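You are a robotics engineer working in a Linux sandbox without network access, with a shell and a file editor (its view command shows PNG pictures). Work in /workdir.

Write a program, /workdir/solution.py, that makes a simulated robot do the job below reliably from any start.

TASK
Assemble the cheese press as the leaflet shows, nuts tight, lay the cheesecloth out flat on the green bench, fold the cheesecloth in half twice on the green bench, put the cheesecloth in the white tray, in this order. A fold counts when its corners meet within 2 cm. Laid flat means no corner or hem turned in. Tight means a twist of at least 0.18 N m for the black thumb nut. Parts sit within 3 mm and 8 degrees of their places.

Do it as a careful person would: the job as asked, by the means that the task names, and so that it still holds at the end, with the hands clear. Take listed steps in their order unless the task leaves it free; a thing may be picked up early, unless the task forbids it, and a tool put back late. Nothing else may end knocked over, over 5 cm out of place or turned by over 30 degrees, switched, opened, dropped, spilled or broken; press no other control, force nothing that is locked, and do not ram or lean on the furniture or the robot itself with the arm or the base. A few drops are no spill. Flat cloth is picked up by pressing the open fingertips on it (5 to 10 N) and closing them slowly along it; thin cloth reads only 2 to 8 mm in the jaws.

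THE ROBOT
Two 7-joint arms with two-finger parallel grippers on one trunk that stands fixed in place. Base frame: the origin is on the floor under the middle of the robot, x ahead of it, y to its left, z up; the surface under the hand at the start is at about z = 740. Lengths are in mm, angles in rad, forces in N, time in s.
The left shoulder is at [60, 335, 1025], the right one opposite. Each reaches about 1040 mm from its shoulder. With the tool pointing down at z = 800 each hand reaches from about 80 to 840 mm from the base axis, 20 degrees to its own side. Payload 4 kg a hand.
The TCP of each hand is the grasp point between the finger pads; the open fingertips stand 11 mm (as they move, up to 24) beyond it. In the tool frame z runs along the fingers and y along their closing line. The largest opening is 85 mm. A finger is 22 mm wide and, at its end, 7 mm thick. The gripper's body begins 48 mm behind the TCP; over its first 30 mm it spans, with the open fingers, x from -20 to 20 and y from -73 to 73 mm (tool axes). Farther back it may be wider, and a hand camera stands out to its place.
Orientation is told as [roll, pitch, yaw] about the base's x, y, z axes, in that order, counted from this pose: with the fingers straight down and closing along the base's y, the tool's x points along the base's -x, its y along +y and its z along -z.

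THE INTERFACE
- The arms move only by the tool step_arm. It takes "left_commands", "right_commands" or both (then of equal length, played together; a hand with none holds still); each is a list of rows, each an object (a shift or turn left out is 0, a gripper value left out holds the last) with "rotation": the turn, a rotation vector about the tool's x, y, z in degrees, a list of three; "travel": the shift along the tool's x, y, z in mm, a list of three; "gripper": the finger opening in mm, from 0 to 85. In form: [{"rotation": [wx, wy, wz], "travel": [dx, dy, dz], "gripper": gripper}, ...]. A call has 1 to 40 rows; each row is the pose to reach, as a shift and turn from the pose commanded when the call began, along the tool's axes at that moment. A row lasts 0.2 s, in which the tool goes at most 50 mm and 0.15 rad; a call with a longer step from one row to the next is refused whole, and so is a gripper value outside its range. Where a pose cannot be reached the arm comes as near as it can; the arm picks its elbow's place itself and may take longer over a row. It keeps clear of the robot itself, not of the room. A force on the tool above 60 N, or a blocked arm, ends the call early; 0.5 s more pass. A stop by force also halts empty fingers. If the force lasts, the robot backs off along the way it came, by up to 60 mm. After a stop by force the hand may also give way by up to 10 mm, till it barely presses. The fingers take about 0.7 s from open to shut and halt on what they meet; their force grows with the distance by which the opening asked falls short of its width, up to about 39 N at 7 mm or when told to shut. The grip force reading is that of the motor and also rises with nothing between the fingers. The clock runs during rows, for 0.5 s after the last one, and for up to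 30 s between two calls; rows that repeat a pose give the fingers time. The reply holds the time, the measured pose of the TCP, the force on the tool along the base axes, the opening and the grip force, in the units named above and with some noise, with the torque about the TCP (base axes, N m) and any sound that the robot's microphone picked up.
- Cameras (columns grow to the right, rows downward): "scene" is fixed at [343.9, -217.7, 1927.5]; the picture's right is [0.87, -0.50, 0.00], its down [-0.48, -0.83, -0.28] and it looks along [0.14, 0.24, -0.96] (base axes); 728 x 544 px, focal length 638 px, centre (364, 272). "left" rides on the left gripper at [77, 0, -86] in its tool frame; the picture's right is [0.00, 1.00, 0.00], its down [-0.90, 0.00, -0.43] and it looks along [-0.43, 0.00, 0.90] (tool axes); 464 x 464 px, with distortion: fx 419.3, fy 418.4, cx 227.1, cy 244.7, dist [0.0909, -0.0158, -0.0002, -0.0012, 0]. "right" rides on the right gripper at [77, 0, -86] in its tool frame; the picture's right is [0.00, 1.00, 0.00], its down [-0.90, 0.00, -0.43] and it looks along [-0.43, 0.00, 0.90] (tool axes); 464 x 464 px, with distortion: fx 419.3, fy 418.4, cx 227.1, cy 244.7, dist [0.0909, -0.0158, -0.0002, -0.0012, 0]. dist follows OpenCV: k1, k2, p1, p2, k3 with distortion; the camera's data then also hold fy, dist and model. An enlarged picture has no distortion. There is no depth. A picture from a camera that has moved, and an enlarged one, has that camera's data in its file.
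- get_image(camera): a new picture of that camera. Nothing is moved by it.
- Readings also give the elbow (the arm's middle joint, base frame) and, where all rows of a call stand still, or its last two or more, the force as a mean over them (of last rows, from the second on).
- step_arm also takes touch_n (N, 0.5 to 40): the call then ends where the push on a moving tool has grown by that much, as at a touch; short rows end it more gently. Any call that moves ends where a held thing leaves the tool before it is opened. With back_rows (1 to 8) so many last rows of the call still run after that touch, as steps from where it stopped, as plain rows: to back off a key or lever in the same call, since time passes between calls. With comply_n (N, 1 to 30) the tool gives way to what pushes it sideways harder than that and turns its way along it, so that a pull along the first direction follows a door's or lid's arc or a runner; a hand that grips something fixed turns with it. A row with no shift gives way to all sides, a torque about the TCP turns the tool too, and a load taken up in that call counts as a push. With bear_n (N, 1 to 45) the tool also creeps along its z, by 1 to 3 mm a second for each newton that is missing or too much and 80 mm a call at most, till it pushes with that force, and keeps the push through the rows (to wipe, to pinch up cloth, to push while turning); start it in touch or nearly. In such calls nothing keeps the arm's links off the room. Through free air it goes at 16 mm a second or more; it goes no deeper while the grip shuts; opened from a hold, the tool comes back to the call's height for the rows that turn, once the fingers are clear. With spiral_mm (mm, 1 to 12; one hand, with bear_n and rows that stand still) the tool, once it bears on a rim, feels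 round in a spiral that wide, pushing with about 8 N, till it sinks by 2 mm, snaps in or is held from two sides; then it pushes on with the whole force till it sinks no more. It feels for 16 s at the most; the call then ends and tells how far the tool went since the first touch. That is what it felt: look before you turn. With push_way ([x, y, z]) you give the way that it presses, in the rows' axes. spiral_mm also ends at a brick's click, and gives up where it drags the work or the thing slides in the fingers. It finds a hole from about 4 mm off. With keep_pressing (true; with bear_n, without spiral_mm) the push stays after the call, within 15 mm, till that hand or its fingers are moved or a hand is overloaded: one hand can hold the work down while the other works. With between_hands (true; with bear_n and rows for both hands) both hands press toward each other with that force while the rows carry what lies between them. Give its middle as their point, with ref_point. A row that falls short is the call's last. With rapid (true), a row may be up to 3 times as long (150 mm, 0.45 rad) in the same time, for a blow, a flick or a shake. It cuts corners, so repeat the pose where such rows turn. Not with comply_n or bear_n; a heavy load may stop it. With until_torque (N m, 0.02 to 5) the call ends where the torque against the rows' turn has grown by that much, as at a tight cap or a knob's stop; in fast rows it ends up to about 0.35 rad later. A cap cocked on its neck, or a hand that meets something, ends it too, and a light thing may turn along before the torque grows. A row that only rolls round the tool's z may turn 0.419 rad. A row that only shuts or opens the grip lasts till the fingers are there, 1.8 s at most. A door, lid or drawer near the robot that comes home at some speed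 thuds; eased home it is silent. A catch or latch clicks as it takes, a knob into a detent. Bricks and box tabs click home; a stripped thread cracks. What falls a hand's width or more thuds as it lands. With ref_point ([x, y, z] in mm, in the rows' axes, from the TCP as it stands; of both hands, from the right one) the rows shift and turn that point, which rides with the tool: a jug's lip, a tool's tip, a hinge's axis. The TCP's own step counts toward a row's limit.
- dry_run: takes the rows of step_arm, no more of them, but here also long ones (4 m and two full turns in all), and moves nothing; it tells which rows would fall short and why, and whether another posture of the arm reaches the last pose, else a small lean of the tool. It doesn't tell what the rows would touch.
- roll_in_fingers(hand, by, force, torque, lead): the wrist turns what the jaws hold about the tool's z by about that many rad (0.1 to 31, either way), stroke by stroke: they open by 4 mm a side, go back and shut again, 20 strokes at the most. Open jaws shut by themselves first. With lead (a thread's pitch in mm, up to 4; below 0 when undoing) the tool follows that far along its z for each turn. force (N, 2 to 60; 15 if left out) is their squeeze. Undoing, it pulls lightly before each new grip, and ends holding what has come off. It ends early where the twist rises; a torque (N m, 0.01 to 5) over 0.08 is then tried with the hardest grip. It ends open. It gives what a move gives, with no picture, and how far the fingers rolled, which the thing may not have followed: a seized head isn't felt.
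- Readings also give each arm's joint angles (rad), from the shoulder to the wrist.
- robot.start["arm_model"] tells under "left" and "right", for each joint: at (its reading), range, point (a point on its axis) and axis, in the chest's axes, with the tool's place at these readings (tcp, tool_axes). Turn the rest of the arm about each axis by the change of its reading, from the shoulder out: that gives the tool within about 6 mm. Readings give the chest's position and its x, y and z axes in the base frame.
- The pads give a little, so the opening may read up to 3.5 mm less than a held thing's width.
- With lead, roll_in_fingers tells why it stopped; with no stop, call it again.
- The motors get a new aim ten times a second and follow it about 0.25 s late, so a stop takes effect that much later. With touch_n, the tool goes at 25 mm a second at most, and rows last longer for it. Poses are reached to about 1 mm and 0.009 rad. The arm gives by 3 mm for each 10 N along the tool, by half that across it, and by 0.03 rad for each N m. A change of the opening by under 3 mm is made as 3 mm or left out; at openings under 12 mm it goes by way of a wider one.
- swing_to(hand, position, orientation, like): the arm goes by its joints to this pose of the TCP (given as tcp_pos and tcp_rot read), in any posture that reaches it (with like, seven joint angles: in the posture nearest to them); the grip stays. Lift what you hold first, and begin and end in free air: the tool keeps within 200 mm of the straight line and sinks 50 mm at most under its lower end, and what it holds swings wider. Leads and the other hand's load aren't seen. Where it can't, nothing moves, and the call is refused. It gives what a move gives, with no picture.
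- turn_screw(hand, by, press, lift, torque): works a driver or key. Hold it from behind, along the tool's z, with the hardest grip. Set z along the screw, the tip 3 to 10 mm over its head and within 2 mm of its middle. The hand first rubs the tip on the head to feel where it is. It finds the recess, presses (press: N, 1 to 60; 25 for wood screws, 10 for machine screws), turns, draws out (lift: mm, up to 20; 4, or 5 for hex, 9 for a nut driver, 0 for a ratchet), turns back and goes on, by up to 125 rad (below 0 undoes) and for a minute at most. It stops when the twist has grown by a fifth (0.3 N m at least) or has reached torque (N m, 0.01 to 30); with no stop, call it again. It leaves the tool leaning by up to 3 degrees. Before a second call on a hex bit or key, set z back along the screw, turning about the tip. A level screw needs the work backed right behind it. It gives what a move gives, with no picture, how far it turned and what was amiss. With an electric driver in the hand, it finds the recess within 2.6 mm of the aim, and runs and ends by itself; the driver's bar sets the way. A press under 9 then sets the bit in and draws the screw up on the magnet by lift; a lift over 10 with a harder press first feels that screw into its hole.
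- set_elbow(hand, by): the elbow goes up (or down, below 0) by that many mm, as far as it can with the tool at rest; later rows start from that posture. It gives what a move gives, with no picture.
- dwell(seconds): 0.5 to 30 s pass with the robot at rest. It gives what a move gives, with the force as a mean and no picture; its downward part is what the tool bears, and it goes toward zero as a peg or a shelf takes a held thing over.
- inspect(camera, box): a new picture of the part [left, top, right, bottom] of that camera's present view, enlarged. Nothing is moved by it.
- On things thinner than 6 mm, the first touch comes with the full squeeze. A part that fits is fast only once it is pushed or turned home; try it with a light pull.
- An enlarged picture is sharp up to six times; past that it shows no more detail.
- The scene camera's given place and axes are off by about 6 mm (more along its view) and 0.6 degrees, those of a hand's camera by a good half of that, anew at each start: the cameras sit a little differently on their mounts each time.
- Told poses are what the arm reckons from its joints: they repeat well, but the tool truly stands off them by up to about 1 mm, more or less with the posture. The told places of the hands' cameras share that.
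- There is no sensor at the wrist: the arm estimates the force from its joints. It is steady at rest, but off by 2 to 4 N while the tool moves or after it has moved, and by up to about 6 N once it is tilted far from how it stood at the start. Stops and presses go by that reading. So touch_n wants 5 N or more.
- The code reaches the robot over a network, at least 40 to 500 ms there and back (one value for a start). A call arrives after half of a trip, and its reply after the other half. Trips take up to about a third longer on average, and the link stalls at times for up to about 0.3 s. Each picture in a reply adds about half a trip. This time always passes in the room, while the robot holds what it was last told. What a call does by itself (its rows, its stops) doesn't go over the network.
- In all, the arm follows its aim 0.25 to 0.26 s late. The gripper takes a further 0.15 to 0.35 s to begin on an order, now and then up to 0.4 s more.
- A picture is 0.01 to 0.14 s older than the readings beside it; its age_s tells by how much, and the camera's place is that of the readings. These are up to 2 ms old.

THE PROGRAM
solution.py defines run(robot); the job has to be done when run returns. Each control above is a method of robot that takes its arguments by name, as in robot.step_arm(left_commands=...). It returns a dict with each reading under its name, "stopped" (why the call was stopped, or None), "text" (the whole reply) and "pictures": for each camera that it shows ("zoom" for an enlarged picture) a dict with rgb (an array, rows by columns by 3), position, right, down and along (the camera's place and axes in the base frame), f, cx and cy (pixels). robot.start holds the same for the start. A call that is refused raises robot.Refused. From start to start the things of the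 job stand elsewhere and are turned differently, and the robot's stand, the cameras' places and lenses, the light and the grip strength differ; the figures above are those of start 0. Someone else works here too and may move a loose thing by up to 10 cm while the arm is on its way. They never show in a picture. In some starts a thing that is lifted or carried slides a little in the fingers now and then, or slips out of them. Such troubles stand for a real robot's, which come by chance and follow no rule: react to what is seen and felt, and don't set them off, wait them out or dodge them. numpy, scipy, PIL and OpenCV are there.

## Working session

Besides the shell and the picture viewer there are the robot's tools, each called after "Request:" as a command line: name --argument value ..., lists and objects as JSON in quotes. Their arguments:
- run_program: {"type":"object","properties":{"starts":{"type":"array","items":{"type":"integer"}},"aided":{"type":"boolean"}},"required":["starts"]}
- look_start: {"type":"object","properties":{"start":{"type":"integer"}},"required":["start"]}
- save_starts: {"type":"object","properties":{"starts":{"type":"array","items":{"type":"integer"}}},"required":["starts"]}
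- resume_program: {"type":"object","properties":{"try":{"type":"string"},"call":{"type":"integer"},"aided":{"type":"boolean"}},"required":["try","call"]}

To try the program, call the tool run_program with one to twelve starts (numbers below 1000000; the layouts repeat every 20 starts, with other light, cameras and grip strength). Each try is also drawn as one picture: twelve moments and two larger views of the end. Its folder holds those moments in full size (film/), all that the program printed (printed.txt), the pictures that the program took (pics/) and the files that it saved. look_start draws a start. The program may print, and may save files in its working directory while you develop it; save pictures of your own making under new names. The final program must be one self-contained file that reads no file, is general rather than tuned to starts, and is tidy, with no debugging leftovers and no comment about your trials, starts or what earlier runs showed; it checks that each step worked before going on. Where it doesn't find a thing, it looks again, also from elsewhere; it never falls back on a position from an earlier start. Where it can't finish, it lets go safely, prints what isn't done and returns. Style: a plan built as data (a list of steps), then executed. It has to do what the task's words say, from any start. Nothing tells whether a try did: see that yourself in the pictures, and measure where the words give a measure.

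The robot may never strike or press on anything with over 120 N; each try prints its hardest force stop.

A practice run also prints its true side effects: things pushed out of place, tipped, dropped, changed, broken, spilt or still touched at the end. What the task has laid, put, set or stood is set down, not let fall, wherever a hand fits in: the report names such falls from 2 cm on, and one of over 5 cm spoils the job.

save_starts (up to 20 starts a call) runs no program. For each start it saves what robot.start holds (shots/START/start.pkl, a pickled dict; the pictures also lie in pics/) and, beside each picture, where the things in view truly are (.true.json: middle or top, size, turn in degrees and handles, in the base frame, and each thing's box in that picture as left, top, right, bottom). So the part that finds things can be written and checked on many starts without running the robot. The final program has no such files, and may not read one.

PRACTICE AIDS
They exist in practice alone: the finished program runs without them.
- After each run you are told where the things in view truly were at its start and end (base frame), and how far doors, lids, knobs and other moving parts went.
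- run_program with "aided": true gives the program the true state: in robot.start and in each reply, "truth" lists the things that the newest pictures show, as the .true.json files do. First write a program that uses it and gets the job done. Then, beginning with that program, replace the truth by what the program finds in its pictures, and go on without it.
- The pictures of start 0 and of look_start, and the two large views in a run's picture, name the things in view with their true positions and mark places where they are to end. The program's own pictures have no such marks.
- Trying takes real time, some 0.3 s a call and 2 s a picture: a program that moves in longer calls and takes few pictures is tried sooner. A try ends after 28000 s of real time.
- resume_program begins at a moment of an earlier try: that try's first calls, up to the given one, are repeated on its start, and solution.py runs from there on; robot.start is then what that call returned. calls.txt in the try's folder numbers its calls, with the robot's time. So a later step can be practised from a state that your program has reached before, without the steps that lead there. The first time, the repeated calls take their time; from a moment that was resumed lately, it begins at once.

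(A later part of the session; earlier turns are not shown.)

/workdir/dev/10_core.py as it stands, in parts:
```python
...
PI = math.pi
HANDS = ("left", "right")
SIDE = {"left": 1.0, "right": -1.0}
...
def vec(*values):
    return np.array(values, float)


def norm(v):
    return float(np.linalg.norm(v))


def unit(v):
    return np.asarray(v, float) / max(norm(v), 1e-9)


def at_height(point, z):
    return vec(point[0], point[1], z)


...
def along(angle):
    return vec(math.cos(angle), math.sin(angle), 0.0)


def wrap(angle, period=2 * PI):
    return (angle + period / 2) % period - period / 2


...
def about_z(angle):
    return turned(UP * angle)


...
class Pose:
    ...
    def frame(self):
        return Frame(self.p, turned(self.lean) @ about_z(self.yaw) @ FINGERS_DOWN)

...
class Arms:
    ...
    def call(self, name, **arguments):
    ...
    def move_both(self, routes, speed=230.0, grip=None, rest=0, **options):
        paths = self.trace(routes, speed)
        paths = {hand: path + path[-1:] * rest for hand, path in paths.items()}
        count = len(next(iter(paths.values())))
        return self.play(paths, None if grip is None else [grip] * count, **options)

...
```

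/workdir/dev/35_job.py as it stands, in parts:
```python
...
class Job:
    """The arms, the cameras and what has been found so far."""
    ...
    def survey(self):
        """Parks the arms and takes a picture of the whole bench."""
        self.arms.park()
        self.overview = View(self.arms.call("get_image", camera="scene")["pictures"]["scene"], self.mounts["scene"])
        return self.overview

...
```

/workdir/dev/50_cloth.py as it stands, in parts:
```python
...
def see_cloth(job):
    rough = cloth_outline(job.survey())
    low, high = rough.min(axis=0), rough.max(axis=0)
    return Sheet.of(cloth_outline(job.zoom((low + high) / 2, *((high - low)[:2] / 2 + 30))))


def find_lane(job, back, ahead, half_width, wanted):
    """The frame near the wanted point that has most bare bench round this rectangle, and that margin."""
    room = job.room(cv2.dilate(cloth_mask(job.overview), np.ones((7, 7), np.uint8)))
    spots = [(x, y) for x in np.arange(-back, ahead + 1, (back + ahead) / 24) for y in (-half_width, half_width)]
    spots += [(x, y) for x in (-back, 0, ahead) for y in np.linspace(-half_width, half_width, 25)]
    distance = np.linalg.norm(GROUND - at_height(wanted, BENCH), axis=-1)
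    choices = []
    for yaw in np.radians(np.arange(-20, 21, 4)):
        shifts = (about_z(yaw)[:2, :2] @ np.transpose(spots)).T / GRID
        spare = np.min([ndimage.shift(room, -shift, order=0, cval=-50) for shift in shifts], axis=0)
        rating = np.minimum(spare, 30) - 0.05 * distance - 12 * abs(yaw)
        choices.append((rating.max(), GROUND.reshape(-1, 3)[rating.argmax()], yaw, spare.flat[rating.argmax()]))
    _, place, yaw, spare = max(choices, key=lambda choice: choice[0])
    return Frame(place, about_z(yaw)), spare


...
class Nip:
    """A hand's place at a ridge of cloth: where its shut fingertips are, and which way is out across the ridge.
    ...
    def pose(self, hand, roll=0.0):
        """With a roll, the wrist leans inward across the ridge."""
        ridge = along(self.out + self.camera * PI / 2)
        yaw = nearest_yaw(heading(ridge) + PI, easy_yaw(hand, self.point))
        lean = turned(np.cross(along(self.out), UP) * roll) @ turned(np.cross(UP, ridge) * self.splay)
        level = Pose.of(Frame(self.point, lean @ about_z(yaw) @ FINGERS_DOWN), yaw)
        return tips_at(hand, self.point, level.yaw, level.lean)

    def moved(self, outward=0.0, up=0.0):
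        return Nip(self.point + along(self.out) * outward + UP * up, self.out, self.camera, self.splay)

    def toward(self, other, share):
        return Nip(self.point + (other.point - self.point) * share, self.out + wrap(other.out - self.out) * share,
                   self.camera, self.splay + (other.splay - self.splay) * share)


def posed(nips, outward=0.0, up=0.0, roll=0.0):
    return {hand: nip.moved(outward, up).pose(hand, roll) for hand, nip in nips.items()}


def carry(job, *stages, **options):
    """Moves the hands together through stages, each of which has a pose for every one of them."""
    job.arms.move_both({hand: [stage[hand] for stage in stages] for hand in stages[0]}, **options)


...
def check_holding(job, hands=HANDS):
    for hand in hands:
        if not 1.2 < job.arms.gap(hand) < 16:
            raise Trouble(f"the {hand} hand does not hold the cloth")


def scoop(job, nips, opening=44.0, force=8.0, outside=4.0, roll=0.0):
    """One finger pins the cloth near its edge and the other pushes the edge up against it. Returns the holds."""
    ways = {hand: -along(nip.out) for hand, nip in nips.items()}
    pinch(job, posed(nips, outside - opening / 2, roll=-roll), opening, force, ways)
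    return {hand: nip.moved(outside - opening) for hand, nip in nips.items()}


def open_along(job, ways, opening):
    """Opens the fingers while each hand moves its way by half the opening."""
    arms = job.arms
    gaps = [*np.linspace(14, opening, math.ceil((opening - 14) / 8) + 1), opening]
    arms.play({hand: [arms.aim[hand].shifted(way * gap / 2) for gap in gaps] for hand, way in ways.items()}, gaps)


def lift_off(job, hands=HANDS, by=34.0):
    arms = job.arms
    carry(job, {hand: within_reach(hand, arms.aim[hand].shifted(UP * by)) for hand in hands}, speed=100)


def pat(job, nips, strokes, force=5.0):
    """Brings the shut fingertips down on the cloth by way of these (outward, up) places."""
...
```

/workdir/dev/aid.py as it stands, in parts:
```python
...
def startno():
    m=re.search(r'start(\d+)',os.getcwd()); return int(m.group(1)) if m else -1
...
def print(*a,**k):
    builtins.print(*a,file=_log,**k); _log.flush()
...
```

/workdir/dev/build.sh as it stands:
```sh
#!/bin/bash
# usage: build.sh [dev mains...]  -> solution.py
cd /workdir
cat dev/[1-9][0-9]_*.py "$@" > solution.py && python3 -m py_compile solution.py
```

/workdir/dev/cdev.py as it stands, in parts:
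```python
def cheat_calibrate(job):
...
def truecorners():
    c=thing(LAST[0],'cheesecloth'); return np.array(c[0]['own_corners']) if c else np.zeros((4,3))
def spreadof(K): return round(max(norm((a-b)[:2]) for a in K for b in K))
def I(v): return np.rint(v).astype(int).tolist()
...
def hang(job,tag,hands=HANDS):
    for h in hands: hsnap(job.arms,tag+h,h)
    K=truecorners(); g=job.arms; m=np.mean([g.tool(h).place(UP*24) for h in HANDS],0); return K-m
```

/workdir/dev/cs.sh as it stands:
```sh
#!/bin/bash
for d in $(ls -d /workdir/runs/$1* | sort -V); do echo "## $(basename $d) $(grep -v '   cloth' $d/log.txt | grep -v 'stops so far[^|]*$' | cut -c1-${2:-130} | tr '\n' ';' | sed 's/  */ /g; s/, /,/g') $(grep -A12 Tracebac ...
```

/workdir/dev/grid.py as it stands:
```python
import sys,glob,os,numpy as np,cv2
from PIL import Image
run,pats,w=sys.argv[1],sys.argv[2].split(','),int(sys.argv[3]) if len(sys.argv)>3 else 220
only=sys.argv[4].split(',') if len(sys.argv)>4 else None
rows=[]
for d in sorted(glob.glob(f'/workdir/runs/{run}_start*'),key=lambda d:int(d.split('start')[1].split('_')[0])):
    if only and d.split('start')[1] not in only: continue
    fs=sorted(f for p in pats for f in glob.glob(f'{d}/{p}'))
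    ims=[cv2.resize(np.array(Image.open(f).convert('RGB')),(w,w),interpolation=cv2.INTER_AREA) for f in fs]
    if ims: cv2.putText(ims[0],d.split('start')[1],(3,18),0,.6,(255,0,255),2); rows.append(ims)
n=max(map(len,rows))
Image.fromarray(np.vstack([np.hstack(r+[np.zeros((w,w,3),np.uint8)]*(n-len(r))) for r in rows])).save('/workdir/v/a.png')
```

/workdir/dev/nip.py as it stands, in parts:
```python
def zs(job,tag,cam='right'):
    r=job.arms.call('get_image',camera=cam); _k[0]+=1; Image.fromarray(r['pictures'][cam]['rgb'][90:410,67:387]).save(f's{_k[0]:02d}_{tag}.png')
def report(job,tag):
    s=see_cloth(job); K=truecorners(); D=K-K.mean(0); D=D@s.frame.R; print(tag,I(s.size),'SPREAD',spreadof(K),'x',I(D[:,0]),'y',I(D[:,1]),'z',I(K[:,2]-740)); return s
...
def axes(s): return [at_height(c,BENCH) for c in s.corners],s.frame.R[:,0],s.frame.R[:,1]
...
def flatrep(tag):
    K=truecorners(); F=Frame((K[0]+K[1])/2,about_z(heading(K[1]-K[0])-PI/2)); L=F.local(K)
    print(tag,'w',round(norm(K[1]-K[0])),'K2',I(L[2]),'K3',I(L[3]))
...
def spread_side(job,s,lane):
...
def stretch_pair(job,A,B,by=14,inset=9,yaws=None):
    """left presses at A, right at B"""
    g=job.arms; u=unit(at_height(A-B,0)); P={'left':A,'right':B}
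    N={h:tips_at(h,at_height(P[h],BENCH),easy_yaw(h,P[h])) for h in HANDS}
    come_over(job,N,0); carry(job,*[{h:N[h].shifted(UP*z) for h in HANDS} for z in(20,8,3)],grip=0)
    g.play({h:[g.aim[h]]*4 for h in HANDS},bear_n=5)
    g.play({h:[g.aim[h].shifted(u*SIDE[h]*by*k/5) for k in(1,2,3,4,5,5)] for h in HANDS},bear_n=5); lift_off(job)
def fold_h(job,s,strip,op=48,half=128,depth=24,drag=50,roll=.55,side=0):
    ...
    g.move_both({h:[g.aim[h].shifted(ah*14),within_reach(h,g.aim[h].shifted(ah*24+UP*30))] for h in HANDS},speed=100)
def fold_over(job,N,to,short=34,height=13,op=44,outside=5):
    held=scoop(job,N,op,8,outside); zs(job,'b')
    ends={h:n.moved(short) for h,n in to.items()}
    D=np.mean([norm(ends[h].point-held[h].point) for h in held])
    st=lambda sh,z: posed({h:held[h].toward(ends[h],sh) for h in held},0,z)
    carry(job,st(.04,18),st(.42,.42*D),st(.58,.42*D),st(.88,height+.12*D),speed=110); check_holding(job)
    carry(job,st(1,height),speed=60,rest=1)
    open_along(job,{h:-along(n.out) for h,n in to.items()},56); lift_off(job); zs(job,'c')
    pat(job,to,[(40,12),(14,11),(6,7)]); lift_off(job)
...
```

```bash
cd /workdir; dev/cs.sh 038 110; python3 dev/grid.py 038 's0*,s1*' 150
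```

```text
## 038_start41 V ('end',14,2);lane [435,-50] 0 20; outs [8,6]; g 5.5 5.3; g 1.9 1.9;s0 w 307 K2 [-303,150,15] K3 [-305,-151,2];s1 w 307 K2 [-311,155,10] K3 [-310,-151,1];strip [715,-95] 16 25; g 1.9 4.3; g 1.9 1.9; g 1.9 1.9;F1 [157,322] miss [-1,-9,-1] [-2,-2,-11]; g 0.0 7.2;TROUBLE the left hand does not hold the cloth; 
## 038_start47 V ('side',0,1);lane [480,25] 0 15; g 5.3 2.0; g 2.0 2.0;s0 w 310 K2 [-314,147,0] K3 [-309,-132,0];s1 w 315 K2 [-319,140,0] K3 [-309,-173,0];strip [590,65] 0 30; g 4.8 4.0; g 2.0 2.0; g 2.0 2.0; #47 step_arm: left hand out of reach,approached as far as the arm can: row 1 (row 1: joint 4 at its end (1 ; q [0.16,1.52,-0.4,0.02,0.29,1.97,1.38] [0.32,1.47,0.45,0.08,-0.64,1.82,1.25];F1 [161,314] miss [-3,5,-3] [1,3,0]; g 5.9 3.3; g 2.0 3.3;F2 [163,152] SPREAD 11 x [-6,3,0,3] y [-3,2,-2,4] z [19,1,1,18]; g 0.0;TROUBLE the right hand does not hold the cloth; 
## 038_start67 V ('end',14,1);lane [480,25] 0 15; outs [15,17]; g 4.8 2.4; g 2.1 2.1;s0 w 308 K2 [-284,156,7] K3 [-303,-145,1];s1 w 308 K2 [-284,157,2] K3 [-312,-144,0];strip [590,65] 0 30; g 3.3 2.4; g 2.1 2.1; g 2.1 2.1; #39 step_arm: left hand out of reach,approached as far as the arm can: row 1 (row 1: joint 4 at its end (1 ; q [0.16,1.52,-0.4,0.02,0.28,1.96,1.38] [0.3,1.5,-0.52,0.04,0.3,1.82,1.22];F1 [159,317] miss [-3,-11,-1] [-30,-4,-2]; g 2.4 3.6; g 2.1 3.3;F2 [162,149] SPREAD 67 x [-7,-9,22,-6] y [-42,19,19,4] z [20,2,8,38]; g 3.3; g 2.7;H 58 [-168,-196,-156,-176]; g 2.7;TRAY [153,149] SPREAD 71 x [24,-24,-25,25] y [23,-12,-29,18] z [5,5,5,7]; 
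## 038_start87 V ('end',30,2);lane [480,30] 0 10; outs [10,12]; g 2.4 1.9; g 2.4 1.9;s0 w 307 K2 [-313,157,3] K3 [-295,-147,1];s1 w 308 K2 [-315,158,2] K3 [-284,-149,0];strip [590,70] 0 30; g 3.2 7.6; g 1.9 2.4; g 1.9 2.4; #39 step_arm: left hand out of reach,approached as far as the arm can: row 1 (row 1: joint 4 at its end (1 ; q [0.15,1.51,-0.42,0.04,0.3,1.96,1.38] [0.31,1.51,-0.53,0.02,0.31,1.83,1.22];F1 [157,326] miss [20,-20,3] [-5,-23,-2]; g 7.6 1.9; g 7.3 1.9;F2 [166,143] SPREAD 161 x [77,-29,-36,-12] y [-76,19,38,20] z [11,0,2,23]; g 5.9 5.1; g 3.5 2.4;H 81 [-83,-147,-135,-103]; g 3.2 2.4;TRAY [148,152] SPREAD 55 x [25,19,-25,-19] y [12,-16,-12,16] z [11,5,6,29]; 
## 038_start175 V ('side',0,2);lane [480,20] 0 30; g 4.0 2.8; g 1.9 2.5;s0 w 310 K2 [-315,147,0] K3 [-306,-130,0];s1 w 315 K2 [-319,142,0] K3 [-308,-169,0];strip [595,45] 0 25; g 4.3 3.7; g 1.9 1.9; g 1.9 1.9; #47 step_arm: left hand out of reach,approached as far as the arm can: row 1 (row 1: joint 4 at its end (1 ; q [0.18,1.52,-0.41,0.02,0.29,1.93,1.35] [0.28,1.51,-0.5,0.03,0.31,1.84,1.24];F1 [158,317] miss [0,1,-1] [1,4,0]; g 2.8 3.7; g 1.9 3.1;F2 [163,153] SPREAD 14 x [0,-2,-3,4] y [-1,-3,-4,8] z [6,1,1,13]; g 0.0 3.7;TROUBLE the left hand does not hold the cloth; 
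## 038_start195 V ('end',14,2);lane [480,25] 0 30; outs [10,14]; g 4.8 2.9; g 1.9 2.4;s0 w 298 K2 [-189,248,0] K3 [-276,-55,0];s1 w 297 K2 [-197,248,0] K3 [-270,-55,0];strip [640,45] -4 25; g 3.5 4.5; g 1.9 1.9; g 1.9 1.9; #39 step_arm: left hand out of reach,approached as far as the arm can: row 1 (row 1: joint 4 at its end (1 ; q [0.19,1.5,-0.39,0.02,0.3,1.78,1.44] [0.23,1.49,-0.52,0.06,0.3,1.73,1.21];F1 [161,325] miss [0,-19,-2] [-33,-22,1]; g 0.0 4.5;TROUBLE the left hand does not hold the cloth; 
## 038_start215 V ('end',30,1);lane [480,25] 0 30; outs [9,16]; g 5.2 2.9; g 2.0 2.3;s0 w 309 K2 [-311,155,3] K3 [-282,-144,0];s1 w 309 K2 [-316,154,1] K3 [-281,-137,0];strip [640,45] -4 25; g 2.0 2.0; g 2.0 2.0; g 2.0 2.0; #39 step_arm: left hand out of reach,approached as far as the arm can: row 1 (row 1: joint 4 at its end (1 ; q [0.19,1.5,-0.45,0.02,0.36,1.78,1.43] [0.24,1.5,-0.49,0.02,0.27,1.76,1.22];F1 [157,319] miss [-14,-18,-1] [2,-4,0]; g 0.0 2.9;TROUBLE the left hand does not hold the cloth; 
```

View /workdir/v/a.png

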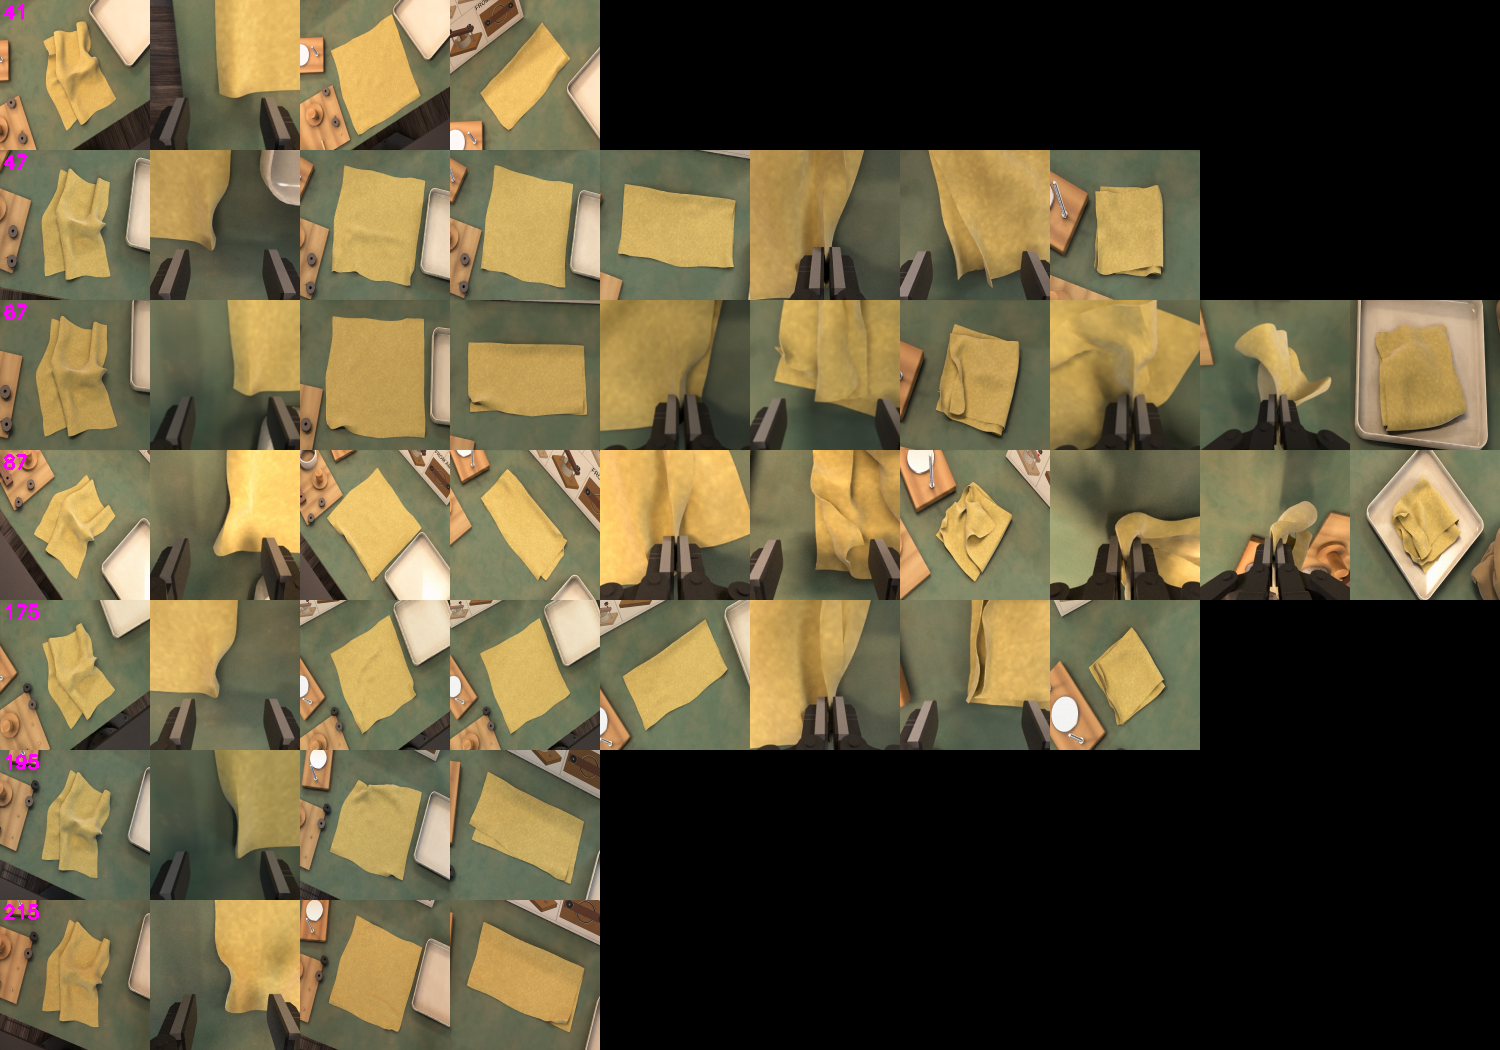

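```bash
cd /workdir; cat > /tmp/m.py <<'E'
import json,glob,math
for n in range(20):
    T=[]
    for f in sorted(glob.glob(f'shots/{n}/pics/*.true.json')):
        t=json.load(open(f)); T+=t if isinstance(t,list) else t['things']
    g=lambda s:([t for t in T if t['name']==s] or [{}])[0]
    t=g('cloth tray'); b=g('green bench'); p=g('press parts board'); x,y,_=t.get('top',[0,0,0])
    print(n,'tray',int(x),int(y),int((t.get('yaw',0)+45)%90-45),'d',int(math.hypot(x-60,y-335)),'edge',int(b['top'][0]-b['size'][1]/2),'board',[int(v) for v in p.get('centre',[0,0])[:2]],end=' | ' if n%2==0 else '\n')
E
python3 /tmp/m.py
```

```text
0 tray 678 -311 9 d 894 edge 318 board [450, 325] | 1 tray 523 -358 16 d 833 edge 268 board [392, 278]
2 tray 566 -282 -16 d 797 edge 218 board [354, 316] | 3 tray 585 -265 8 d 797 edge 268 board [396, 364]
4 tray 564 -308 -17 d 816 edge 218 board [341, 327] | 5 tray 532 -245 -28 d 747 edge 218 board [359, 368]
6 tray 576 -262 -3 d 789 edge 268 board [400, 325] | 7 tray 479 -266 -4 d 732 edge 218 board [368, 346]
8 tray 673 -318 12 d 895 edge 368 board [501, 289] | 9 tray 625 -311 -9 d 858 edge 318 board [450, 325]
10 tray 453 -253 7 d 707 edge 218 board [352, 365] | 11 tray 538 -322 -8 d 812 edge 268 board [408, 320]
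12 tray 598 -360 19 d 878 edge 268 board [402, 207] | 13 tray 595 -349 -12 d 868 edge 268 board [383, 280]
14 tray 527 -323 3 d 806 edge 218 board [349, 321] | 15 tray 527 -281 -4 d 773 edge 218 board [350, 375]
16 tray 455 -320 7 d 764 edge 218 board [338, 298] | 17 tray 472 -388 1 d 832 edge 218 board [342, 259]
18 tray 518 -263 -15 d 753 edge 268 board [386, 336] | 19 tray 576 -362 -23 d 867 edge 318 board [443, 273]
```

```bash
cd /workdir; python3 - <<'E'
s=open('dev/50_cloth.py').read()
s=s.replace("rating = np.minimum(spare, 30) - 0.05 * distance - 12 * abs(yaw)","rating = np.minimum(spare, 16) - 0.0008 * distance ** 2 - 12 * abs(yaw)")
open('dev/50_cloth.py','w').write(s)
s=open('dev/nip.py').read()
a=s.index('def fold_over')
s=s[:a]+'''def fold_over(job,s,far,short=34,height=13,op=44,outside=5,dwell=0,crease=False):
    C,X,Y=axes(s); near=[h for h in HANDS if h!=far][0]; k=int(SIDE[far]); o=s.frame.yaw-k*PI/2
    a,b=((C[0],C[3]),(C[1],C[2]))[::k]
    N,to=({far:Nip(e[0]-X*20,o,k,.2),near:Nip(e[1]+X*16,o,k,-.28)} for e in (a,b))
    held=scoop(job,N,op,8,outside)
    ends={h:n.moved(short) for h,n in to.items()}
    D=np.mean([norm(ends[h].point-held[h].point) for h in held])
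    st=lambda sh,z: posed({h:held[h].toward(ends[h],sh) for h in held},0,z)
    carry(job,st(.04,18),st(.42,.42*D),st(.58,.42*D),st(.88,height+.12*D),speed=110); check_holding(job)
    carry(job,st(1,height),speed=60,rest=1)
    open_along(job,{h:-along(n.out) for h,n in to.items()},56); lift_off(job); zs(job,'c',near); print(' z0',I(truecorners()[:,2]-740))
    pat(job,to,[(40,12),(14,11),(6,7)])
    if dwell: job.arms.call('dwell',seconds=dwell)
    lift_off(job); zs(job,'c',near)
    if crease:
        pat(job,{h:n.moved(148) for h,n in to.items()},[(0,20),(0,10),(0,5)],8); job.arms.call('dwell',seconds=max(dwell,1)); lift_off(job)
def transfer(job,s,tray,op=50,outside=5,force=9,tip=.07,taut=0):
    g=job.arms; C,X,Y=axes(s); o=s.frame.yaw; ty=wrap(tray.yaw,PI/2); t=along(ty)
    N={'left':Nip(C[1]-Y*20,o,-1,-.28),'right':Nip(C[0]+Y*20,o,-1,.2)}
    held=scoop(job,N,op,force,outside,tip); zs(job,'t')
    mid=np.mean([n.point for n in held.values()],0); turn=ty-o
    def st(m,turn,z): return {h:Nip(at_height(m,z)+about_z(turn)@(n.point-mid+unit(n.point-mid)*taut),o+turn,n.camera,n.splay).pose(h) for h,n in held.items()}
    carry(job,st(mid,0,775),speed=80)
    carry(job,st(mid-along(o)*60,0,925),speed=110); check_holding(job,held)
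    K=hang(job,'h',['right']); K=(K-K.mean(0)*[1,1,0])@s.frame.R; print('H',spreadof(K),'x',I(K[:,0]),'y',I(K[:,1]),I(K[:,2]))
    carry(job,st(tray.p-t*85,turn,925),speed=130,rest=2); check_holding(job,held)
    carry(job,st(tray.p-t*85,turn,880),st(tray.p+t*5,turn,785),st(tray.p+t*42,turn,754),speed=100,rest=1)
    open_along(job,dict.fromkeys(held,t),40); lift_off(job,held,70)
'''
open('dev/nip.py','w').write(s)
E
cat > dev/main_c18.py <<'E'
def run(robot):
    job=Job(robot); g=job.arms; n=startno(); v=VAR[n]
    print('V',v)
    tray=cheat_calibrate(job)
    try:
        s=see_cloth(job); lane,sp=find_lane(job,160,175,157,vec(480,0,0)); print('lane',I(lane.p[:2]),round(math.degrees(lane.yaw)),round(sp))
        spread_side(job,s,lane); s=see_cloth(job); C,X,Y=axes(s)
        stretch_pair(job,C[1]+(-X-Y)*14,C[3]+(X+Y)*8)
        s=see_cloth(job); flatrep('s1')
        strip,sp=find_lane(job,85,100,172,vec(420,0,0)); print('strip',I(strip.p[:2]),round(math.degrees(strip.yaw)),round(sp))
        fold_h(job,s,strip)
        s=see_cloth(job); K=truecorners(); print('F1',I(s.size),'miss',I((K[0]-K[3])@s.frame.R),I((K[1]-K[2])@s.frame.R))
        fold_over(job,s,v[0],dwell=v[1],crease=v[2])
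        s=report(job,'F2')
        transfer(job,s,tray,*v[3]); report(job,'TRAY')
    except Trouble as t:
        print('TROUBLE',t); g.move_both({h:[g.aim[h]]*3 for h in HANDS},grip=40); job.survey()
A=(50,5,9,.07,0); B=(44,4,9,.05,3)
VAR={235:("left",0,0,A),63:("left",10,1,A),76:("right",10,0,A),54:("right",0,1,B),50:("left",10,0,B),53:("right",10,1,A),69:("right",0,0,B)}
E
dev/build.sh dev/aid.py dev/cdev.py dev/nip.py dev/main_c18.py; python3 dev/mock.py 63 76 2>&1 | tail -8
```

```text
63 calls 98 TRAY [246, 208] SPREAD 342 x [128, 141, -151, -118] y [-91, 94, 107, -111] z [1, 1, 1, 1]
76 calls 93 TRAY [246, 208] SPREAD 342 x [128, 141, -151, -118] y [-91, 94, 107, -111] z [1, 1, 1, 1]
```

Request:
run_program --starts '[235,63,76,54,50,53,69]' --aided true

```text
start 235: the program ran to its end; ended at 191 s after 74 calls; force stops 0; side effects: none; picture: runs/039_start235/film.png
truly, at the start (base frame, mm): cheese press base middle [602.0, 333.0, 810.0], turned 13.0 degrees; cheese hoop middle [368.0, 473.0, 775.0], turned 126.0 degrees; wooden follower middle [390.0, 350.0, 784.0], turned -90.0 degrees; press bar middle [280.0, 410.0, 766.0], turned -90.0 degrees; black thumb nut middle [455.0, 239.0, 753.0], turned 79.0 degrees; black thumb nut middle [401.0, 242.0, 757.0], turned 103.0 degrees; cheesecloth middle [404.0, 48.0, 749.0], its own corners [[528.0, -50.0, 741.0], [552.0, 120.0, 741.0], [261.0, 140.0, 741.0], [279.0, -79.0, 741.0]], 58% lying open; green bench top [613.0, -70.0, 740.0], turned -90.0 degrees; cloth tray top [527.0, -281.0, 744.0], turned -94.0 degrees; press parts board middle [350.0, 375.0, 748.0], turned -90.0 degrees; white tray middle [527.0, -281.0, 755.0], turned -94.0 degrees
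truly, at the end (base frame, mm): cheese press base middle [602.0, 333.0, 810.0], turned 13.0 degrees; cheese hoop middle [368.0, 473.0, 775.0], turned 126.0 degrees; wooden follower middle [390.0, 350.0, 784.0], turned -90.0 degrees; press bar middle [280.0, 410.0, 766.0], turned -90.0 degrees; black thumb nut middle [455.0, 239.0, 753.0], turned 79.0 degrees; black thumb nut middle [401.0, 242.0, 757.0], turned 103.0 degrees; cheesecloth middle [429.0, 138.0, 747.0], its own corners [[380.0, 172.0, 743.0], [344.0, 177.0, 741.0], [333.0, 208.0, 741.0], [338.0, 186.0, 754.0]], 27% lying open; green bench top [613.0, -70.0, 740.0], turned -90.0 degrees; cloth tray top [527.0, -281.0, 744.0], turned -94.0 degrees; brown shorts middle [611.0, -532.0, 772.0], its own corners (two of the hem, then the upper outer ends) [[568.0, -493.0, 741.0], [588.0, -600.0, 741.0], [616.0, -611.0, 763.0], [525.0, -500.0, 741.0]], the middle of its top edge [624.0, -612.0, 791.0], 21% lying open; press parts board middle [350.0, 375.0, 748.0], turned -90.0 degrees

start 63: the program ran to its end; ended at 204 s after 80 calls; force stops 0; side effects: none; picture: runs/039_start63/film.png
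truly, at the start (base frame, mm): cheese press base middle [660.0, 356.0, 810.0], turned 41.0 degrees; cheese hoop middle [461.0, 489.0, 774.0], turned -166.0 degrees; wooden follower middle [446.0, 358.0, 784.0], turned -77.0 degrees; press bar middle [324.0, 395.0, 766.0], turned -87.0 degrees; black thumb nut middle [386.0, 221.0, 753.0], turned 114.0 degrees; black thumb nut middle [453.0, 243.0, 757.0], turned -112.0 degrees; cheesecloth middle [492.0, 28.0, 748.0], its own corners [[625.0, -88.0, 741.0], [639.0, 96.0, 741.0], [346.0, 119.0, 741.0], [368.0, -100.0, 741.0]], 59% lying open; green bench top [663.0, -70.0, 740.0], turned -90.0 degrees; cloth tray top [585.0, -265.0, 744.0], turned -82.0 degrees; press parts board middle [396.0, 364.0, 748.0], turned -87.0 degrees; white tray middle [585.0, -265.0, 755.0], turned -82.0 degrees
truly, at the end (base frame, mm): cheese press base middle [660.0, 356.0, 810.0], turned 41.0 degrees; cheese hoop middle [461.0, 489.0, 774.0], turned -166.0 degrees; wooden follower middle [446.0, 358.0, 784.0], turned -77.0 degrees; press bar middle [324.0, 395.0, 766.0], turned -87.0 degrees; black thumb nut middle [386.0, 221.0, 753.0], turned 114.0 degrees; black thumb nut middle [453.0, 243.0, 757.0], turned -112.0 degrees; cheesecloth middle [387.0, 128.0, 744.0], its own corners [[300.0, 193.0, 750.0], [310.0, 202.0, 742.0], [327.0, 208.0, 741.0], [302.0, 192.0, 749.0]], 27% lying open; green bench top [663.0, -70.0, 740.0], turned -90.0 degrees; cloth tray top [585.0, -265.0, 744.0], turned -82.0 degrees; brown shorts middle [661.0, -532.0, 772.0], its own corners (two of the hem, then the upper outer ends) [[618.0, -493.0, 741.0], [638.0, -600.0, 741.0], [666.0, -611.0, 763.0], [575.0, -500.0, 741.0]], the middle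 of its top edge [674.0, -612.0, 791.0], 21% lying open; press parts board middle [396.0, 364.0, 748.0], turned -87.0 degrees

start 76: the program ran to its end; ended at 246 s after 93 calls; force stops 0; side effects: none; picture: runs/039_start76/film.png
truly, at the start (base frame, mm): cheese press base middle [620.0, 285.0, 810.0], turned -95.0 degrees; cheese hoop middle [362.0, 386.0, 775.0], turned -10.0 degrees; wooden follower middle [378.0, 273.0, 784.0], turned -89.0 degrees; press bar middle [267.0, 331.0, 766.0], turned -89.0 degrees; black thumb nut middle [274.0, 191.0, 757.0], turned -89.0 degrees; black thumb nut middle [386.0, 178.0, 757.0], turned 67.0 degrees; cheesecloth middle [482.0, 20.0, 748.0], its own corners [[615.0, -100.0, 741.0], [625.0, 99.0, 741.0], [332.0, 100.0, 741.0], [369.0, -115.0, 741.0]], 59% lying open; green bench top [613.0, -120.0, 740.0], turned -90.0 degrees; cloth tray top [455.0, -320.0, 744.0], turned -83.0 degrees; press parts board middle [338.0, 298.0, 748.0], turned -89.0 degrees; white tray middle [455.0, -320.0, 755.0], turned -83.0 degrees
truly, at the end (base frame, mm): cheese press base middle [620.0, 285.0, 810.0], turned -95.0 degrees; cheese hoop middle [362.0, 387.0, 775.0], turned -10.0 degrees; wooden follower middle [378.0, 274.0, 784.0], turned -89.0 degrees; press bar middle [267.0, 332.0, 766.0], turned -89.0 degrees; black thumb nut middle [275.0, 192.0, 757.0], turned -89.0 degrees; black thumb nut middle [386.0, 179.0, 757.0], turned 67.0 degrees; cheesecloth middle [453.0, -296.0, 757.0], its own corners [[438.0, -322.0, 744.0], [403.0, -391.0, 773.0], [419.0, -405.0, 745.0], [410.0, -312.0, 744.0]], 26% lying open; green bench top [613.0, -120.0, 740.0], turned -90.0 degrees; cloth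 tray top [454.0, -336.0, 744.0], turned -85.0 degrees; brown shorts middle [611.0, -582.0, 772.0], its own corners (two of the hem, then the upper outer ends) [[568.0, -543.0, 741.0], [588.0, -650.0, 741.0], [616.0, -661.0, 763.0], [525.0, -550.0, 741.0]], the middle of its top edge [624.0, -662.0, 791.0], 21% lying open; white tray middle [454.0, -336.0, 755.0], turned -85.0 degrees; press parts board middle [338.0, 298.0, 748.0], turned -89.0 degrees

start 54: the program ran to its end; ended at 259 s after 97 calls; force stops 0; side effects: none; picture: runs/039_start54/film.png
truly, at the start (base frame, mm): cheese press base middle [592.0, 342.0, 810.0], turned -40.0 degrees; cheese hoop middle [401.0, 391.0, 775.0], turned 178.0 degrees; wooden follower middle [389.0, 296.0, 784.0], turned -90.0 degrees; press bar middle [279.0, 356.0, 766.0], turned -90.0 degrees; black thumb nut middle [256.0, 187.0, 757.0], turned -123.0 degrees; black thumb nut middle [349.0, 216.0, 757.0], turned -90.0 degrees; cheesecloth middle [412.0, 28.0, 749.0], its own corners [[541.0, -58.0, 741.0], [555.0, 101.0, 741.0], [262.0, 113.0, 741.0], [296.0, -108.0, 741.0]], 57% lying open; green bench top [613.0, -120.0, 740.0], turned -90.0 degrees; cloth tray top [527.0, -323.0, 744.0], turned -87.0 degrees; press parts board middle [349.0, 321.0, 748.0], turned -90.0 degrees; white tray middle [527.0, -323.0, 755.0], turned -87.0 degrees
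truly, at the end (base frame, mm): cheese press base middle [592.0, 342.0, 810.0], turned -40.0 degrees; cheese hoop middle [401.0, 391.0, 775.0], turned 178.0 degrees; wooden follower middle [389.0, 296.0, 784.0], turned -90.0 degrees; press bar middle [279.0, 356.0, 766.0], turned -90.0 degrees; black thumb nut middle [256.0, 187.0, 757.0], turned -123.0 degrees; black thumb nut middle [349.0, 216.0, 757.0], turned -90.0 degrees; cheesecloth middle [519.0, -285.0, 754.0], its own corners [[443.0, -240.0, 745.0], [461.0, -372.0, 758.0], [459.0, -379.0, 757.0], [466.0, -271.0, 745.0]], 26% lying open; green bench top [613.0, -120.0, 740.0], turned -90.0 degrees; cloth tray top [527.0, -323.0, 744.0], turned -87.0 degrees; brown shorts middle [611.0, -582.0, 772.0], its own corners (two of the hem, then the upper outer ends) [[568.0, -543.0, 741.0], [588.0, -650.0, 741.0], [616.0, -661.0, 763.0], [525.0, -550.0, 741.0]], the middle of its top edge [624.0, -662.0, 791.0], 21% lying open; press parts board middle [349.0, 321.0, 748.0], turned -90.0 degrees; white tray middle [527.0, -323.0, 755.0], turned -87.0 degrees

start 50: the program ran to its end; ended at 233 s after 93 calls; force stops 0; side effects: none; picture: runs/039_start50/film.png
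truly, at the start (base frame, mm): cheese press base middle [603.0, 394.0, 810.0], turned 67.0 degrees; cheese hoop middle [363.0, 394.0, 775.0], turned -168.0 degrees; wooden follower middle [428.0, 286.0, 784.0], turned 93.0 degrees; press bar middle [281.0, 398.0, 766.0], turned -88.0 degrees; black thumb nut middle [263.0, 229.0, 757.0], turned -47.0 degrees; black thumb nut middle [355.0, 260.0, 757.0], turned -88.0 degrees; cheesecloth middle [499.0, 72.0, 749.0], its own corners [[593.0, -49.0, 741.0], [657.0, 100.0, 741.0], [380.0, 192.0, 741.0], [351.0, -24.0, 741.0]], 57% lying open; green bench top [613.0, -70.0, 740.0], turned -90.0 degrees; cloth tray top [453.0, -253.0, 744.0], turned -83.0 degrees; press parts board middle [352.0, 365.0, 748.0], turned -88.0 degrees; white tray middle [453.0, -253.0, 755.0], turned -83.0 degrees
truly, at the end (base frame, mm): cheese press base middle [603.0, 394.0, 810.0], turned 67.0 degrees; cheese hoop middle [363.0, 394.0, 775.0], turned -168.0 degrees; wooden follower middle [428.0, 286.0, 784.0], turned 93.0 degrees; press bar middle [281.0, 398.0, 766.0], turned -88.0 degrees; black thumb nut middle [263.0, 229.0, 757.0], turned -47.0 degrees; black thumb nut middle [355.0, 262.0, 757.0], turned -88.0 degrees; cheesecloth middle [448.0, -265.0, 750.0], its own corners [[372.0, -170.0, 754.0], [350.0, -242.0, 746.0], [379.0, -193.0, 745.0], [365.0, -201.0, 748.0]], 29% lying open; green bench top [613.0, -70.0, 740.0], turned -90.0 degrees; cloth tray top [453.0, -253.0, 744.0], turned -83.0 degrees; brown shorts middle [611.0, -532.0, 772.0], its own corners (two of the hem, then the upper outer ends) [[568.0, -493.0, 741.0], [588.0, -599.0, 741.0], [616.0, -611.0, 763.0], [525.0, -500.0, 741.0]], the middle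 of its top edge [625.0, -612.0, 791.0], 21% lying open; press parts board middle [352.0, 365.0, 748.0], turned -88.0 degrees

start 53: the program ran to its end; ended at 240 s after 98 calls; force stops 0; side effects: none; picture: runs/039_start53/film.png
truly, at the start (base frame, mm): cheese press base middle [640.0, 304.0, 810.0], turned -149.0 degrees; cheese hoop middle [421.0, 391.0, 775.0], turned 24.0 degrees; wooden follower middle [395.0, 248.0, 784.0], turned 89.0 degrees; press bar middle [312.0, 312.0, 766.0], turned -88.0 degrees; black thumb nut middle [290.0, 170.0, 757.0], turned 18.0 degrees; black thumb nut middle [415.0, 147.0, 757.0], turned 173.0 degrees; cheesecloth middle [509.0, -70.0, 751.0], its own corners [[639.0, -145.0, 741.0], [651.0, 20.0, 741.0], [358.0, 10.0, 741.0], [401.0, -207.0, 741.0]], 59% lying open; green bench top [663.0, -170.0, 740.0], turned -90.0 degrees; cloth tray top [595.0, -350.0, 744.0], turned -102.0 degrees; press parts board middle [383.0, 280.0, 748.0], turned -88.0 degrees; white tray middle [595.0, -350.0, 755.0], turned -102.0 degrees
truly, at the end (base frame, mm): cheese press base middle [640.0, 304.0, 810.0], turned -149.0 degrees; cheese hoop middle [421.0, 391.0, 775.0], turned 24.0 degrees; wooden follower middle [395.0, 248.0, 784.0], turned 89.0 degrees; press bar middle [312.0, 312.0, 766.0], turned -88.0 degrees; black thumb nut middle [290.0, 170.0, 757.0], turned 18.0 degrees; black thumb nut middle [415.0, 147.0, 757.0], turned 173.0 degrees; cheesecloth middle [596.0, -347.0, 751.0], its own corners [[510.0, -403.0, 745.0], [518.0, -406.0, 760.0], [512.0, -407.0, 760.0], [511.0, -409.0, 745.0]], 24% lying open; green bench top [663.0, -170.0, 740.0], turned -90.0 degrees; cloth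 tray top [595.0, -350.0, 744.0], turned -102.0 degrees; brown shorts middle [661.0, -632.0, 772.0], its own corners (two of the hem, then the upper outer ends) [[618.0, -593.0, 741.0], [638.0, -700.0, 741.0], [666.0, -711.0, 763.0], [575.0, -600.0, 741.0]], the middle of its top edge [674.0, -712.0, 791.0], 21% lying open; white tray middle [595.0, -350.0, 755.0], turned -102.0 degrees; press parts board middle [383.0, 280.0, 748.0], turned -88.0 degrees

start 69: the program ran to its end; ended at 226 s after 92 calls; force stops 0; side effects: none; picture: runs/039_start69/film.png
truly, at the start (base frame, mm): cheese press base middle [694.0, 291.0, 810.0], turned -84.0 degrees; cheese hoop middle [481.0, 450.0, 775.0], turned -41.0 degrees; wooden follower middle [569.0, 319.0, 781.0], turned -85.0 degrees; press bar middle [380.0, 360.0, 766.0], turned -90.0 degrees; black thumb nut middle [396.0, 196.0, 757.0], turned -101.0 degrees; black thumb nut middle [497.0, 249.0, 757.0], turned -93.0 degrees; cheesecloth middle [608.0, -14.0, 750.0], its own corners [[738.0, -99.0, 741.0], [752.0, 70.0, 741.0], [458.0, 71.0, 741.0], [495.0, -148.0, 741.0]], 59% lying open; green bench top [713.0, -120.0, 740.0], turned -90.0 degrees; cloth tray top [625.0, -311.0, 744.0], turned -99.0 degrees; press parts board middle [450.0, 325.0, 748.0], turned -90.0 degrees; white tray middle [625.0, -311.0, 755.0], turned -99.0 degrees
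truly, at the end (base frame, mm): cheese press base middle [694.0, 291.0, 810.0], turned -84.0 degrees; cheese hoop middle [481.0, 450.0, 775.0], turned -41.0 degrees; wooden follower middle [569.0, 319.0, 781.0], turned -85.0 degrees; press bar middle [380.0, 360.0, 766.0], turned -90.0 degrees; black thumb nut middle [396.0, 196.0, 757.0], turned -101.0 degrees; black thumb nut middle [497.0, 249.0, 757.0], turned -93.0 degrees; cheesecloth middle [635.0, -280.0, 752.0], its own corners [[528.0, -277.0, 745.0], [557.0, -355.0, 758.0], [564.0, -363.0, 758.0], [531.0, -279.0, 747.0]], 28% lying open; green bench top [713.0, -120.0, 740.0], turned -90.0 degrees; cloth tray top [625.0, -311.0, 744.0], turned -99.0 degrees; brown shorts middle [711.0, -582.0, 772.0], its own corners (two of the hem, then the upper outer ends) [[668.0, -543.0, 741.0], [688.0, -650.0, 741.0], [716.0, -661.0, 763.0], [625.0, -550.0, 741.0]], the middle of its top edge [724.0, -662.0, 791.0], 21% lying open; press parts board middle [450.0, 325.0, 748.0], turned -90.0 degrees
```

```bash
cd /workdir; dev/cs.sh 039 110; python3 dev/grid.py 039 's0[3-9]*,s1*' 150
```

```text
## 039_start50 V ('left',10,0,(44,4,9,0.05,3));lane [480,50] 0 20; g 4.5 2.0; g 2.0 2.0;s0 w 311 K2 [-315,148,0] K3 [-307,-130,0];s1 w 316 K2 [-321,142,0] K3 [-309,-169,0];strip [415,50] 0 10; g 4.8 2.0; g 1.5 2.0; g 1.5 2.0;F1 [152,321] miss [1,-14,0] [-5,-9,1]; g 4.5 3.5; g 4.5 2.5; z0 [28,2,1,15];F2 [158,153] SPREAD 21 x [-12,3,9,-1] y [3,-9,3,3] z [13,1,1,4]; g 3.2 3.2; g 2.8 2.5;H 66 x [-12,-3,18,-3] y [29,-37,4,4] [-86,-156,-110,-114]; g 3.2 2.5;TRAY [160,171] SPREAD 75 x [9,-21,13,-1] y [31,-39,7,1] z [14,6,5,8]; 
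## 039_start53 V ('right',10,1,(50,5,9,0.07,0));lane [480,-40] 0 16; g 1.9 1.5; g 1.9 1.9;s0 w 309 K2 [-313,148,0] K3 [-309,-133,1];s1 w 315 K2 [-320,143,0] K3 [-311,-165,0];strip [385,-60] 0 18; g 1.5 1.9; g 1.5 1.9; g 1.5 1.9;F1 [156,319] miss [1,-2,-1] [0,1,-1]; g 5.2 4.1; g 4.1 4.4; z0 [1,20,21,2];F2 [159,159] SPREAD 9 x [4,-3,-4,3] y [-2,4,0,-2] z [1,15,14,2]; g 5.2 6.3; g 2.2 4.8;H 20 x [6,-9,-9,11] y [3,1,0,-4] [-134,-109,-124,-127]; g 2.2 4.8;TRAY [149,152] SPREAD 9 x [-3,5,-1,-1] y [3,1,-1,-3] z [5,20,20,5]; 
## 039_start54 V ('right',0,1,(44,4,9,0.05,3));lane [480,0] 0 30; g 4.5 1.6; g 1.9 1.6;s0 w 310 K2 [-315,148,0] K3 [-311,-134,0];s1 w 315 K2 [-320,145,0] K3 [-314,-167,0];strip [420,-5] 0 20; g 5.1 3.2; g 1.6 1.9; g 1.6 1.9;F1 [157,321] miss [2,-5,-1] [13,-3,0]; g 8.3 4.0; g 2.9 8.3; z0 [1,17,19,1];F2 [159,163] SPREAD 17 x [-1,6,-1,-4] y [4,-2,-9,8] z [1,16,15,1]; g 8.0 2.4; g 3.2 2.4;H 99 x [3,-8,1,4] y [51,-46,-48,42] [-180,-113,-127,-173]; g 3.2 2.4;TRAY [143,152] SPREAD 140 x [-20,8,6,6] y [74,-56,-63,45] z [5,18,17,5]; 
## 039_start63 V ('left',10,1,(50,5,9,0.07,0));lane [465,35] 0 18; g 3.6 2.0; g 2.0 1.7;s0 w 310 K2 [-315,150,0] K3 [-311,-140,1];s1 w 315 K2 [-320,143,0] K3 [-314,-169,0];strip [390,25] 0 15; g 2.0 2.0; g 2.0 2.0; g 2.0 2.0;F1 [158,319] miss [9,-8,-2] [-18,-3,1]; g 3.6 5.0; g 3.3 2.3; z0 [18,2,1,12]; !! swing_to was refused: it found no way there; nothing moved;TROUBLE swing_to was refused: it found no way there; nothing moved; 
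## 039_start69 V ('right',0,0,(44,4,9,0.05,3));lane [485,0] 0 20; g 3.4 1.9; g 2.3 1.5;s0 w 309 K2 [-312,145,0] K3 [-310,-132,0];s1 w 315 K2 [-317,142,0] K3 [-313,-165,0];strip [420,-5] 0 18; g 1.9 1.9; g 1.9 1.9; g 1.9 1.9;F1 [154,317] miss [4,-6,-1] [0,-1,0]; g 8.7 2.7; g 2.7 8.4; z0 [1,21,18,1];F2 [156,166] SPREAD 20 x [1,1,2,-4] y [3,-1,-11,9] z [1,15,15,1]; g 6.5 2.7; g 2.7 2.7;H 99 x [13,-11,-5,3] y [45,-43,-50,48] [-174,-101,-98,-170]; g 2.7 2.7; #87 step_arm: stopped in row 4 (left hand): the held thing left the tool;TRAY [163,156] SPREAD 93 x [-30,23,33,-26] y [34,-31,-36,33] z [5,18,18,7]; 
## 039_start76 V ('right',10,0,(50,5,9,0.07,0));lane [490,-10] 0 18; g 5.2 2.3; g 1.6 2.1;s0 w 310 K2 [-313,154,0] K3 [-309,-125,0];s1 w 316 K2 [-320,146,0] K3 [-296,-158,0];strip [420,-15] 0 10; g 2.9 2.3; g 2.1 2.1; g 2.1 2.1;F1 [157,317] miss [-10,-6,-12] [0,4,-1]; g 6.8 5.7; g 3.1 4.7; z0 [1,25,24,3];F2 [158,159] SPREAD 21 x [-1,-7,-6,14] y [-1,1,-3,3] z [1,21,21,2]; g 8.1 8.8; g 7.3 6.5;H 80 x [9,-35,25,0] y [40,-17,-39,16] [-174,-101,-116,-148]; g 7.3 6.0;TRAY [140,163] SPREAD 93 x [26,-20,-6,0] y [32,-31,-47,46] z [4,33,5,4]; 
## 039_start235 V ('left',0,0,(50,5,9,0.07,0));lane [480,15] 0 20; g 5.2 2.1; g 2.1 2.1;s0 w 310 K2 [-314,151,0] K3 [-309,-133,1];s1 w 314 K2 [-319,144,0] K3 [-310,-171,0];strip [420,30] 0 20; g 2.4 6.3; g 2.1 2.1; g 2.1 2.1;F1 [153,327] miss [33,-22,0] [1,-27,0]; g 11.2 5.6; g 10.8 2.1; z0 [25,1,1,17]; !! swing_to was refused: it found no way there; nothing moved;TROUBLE swing_to was refused: it found no way there; nothing moved; 
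```

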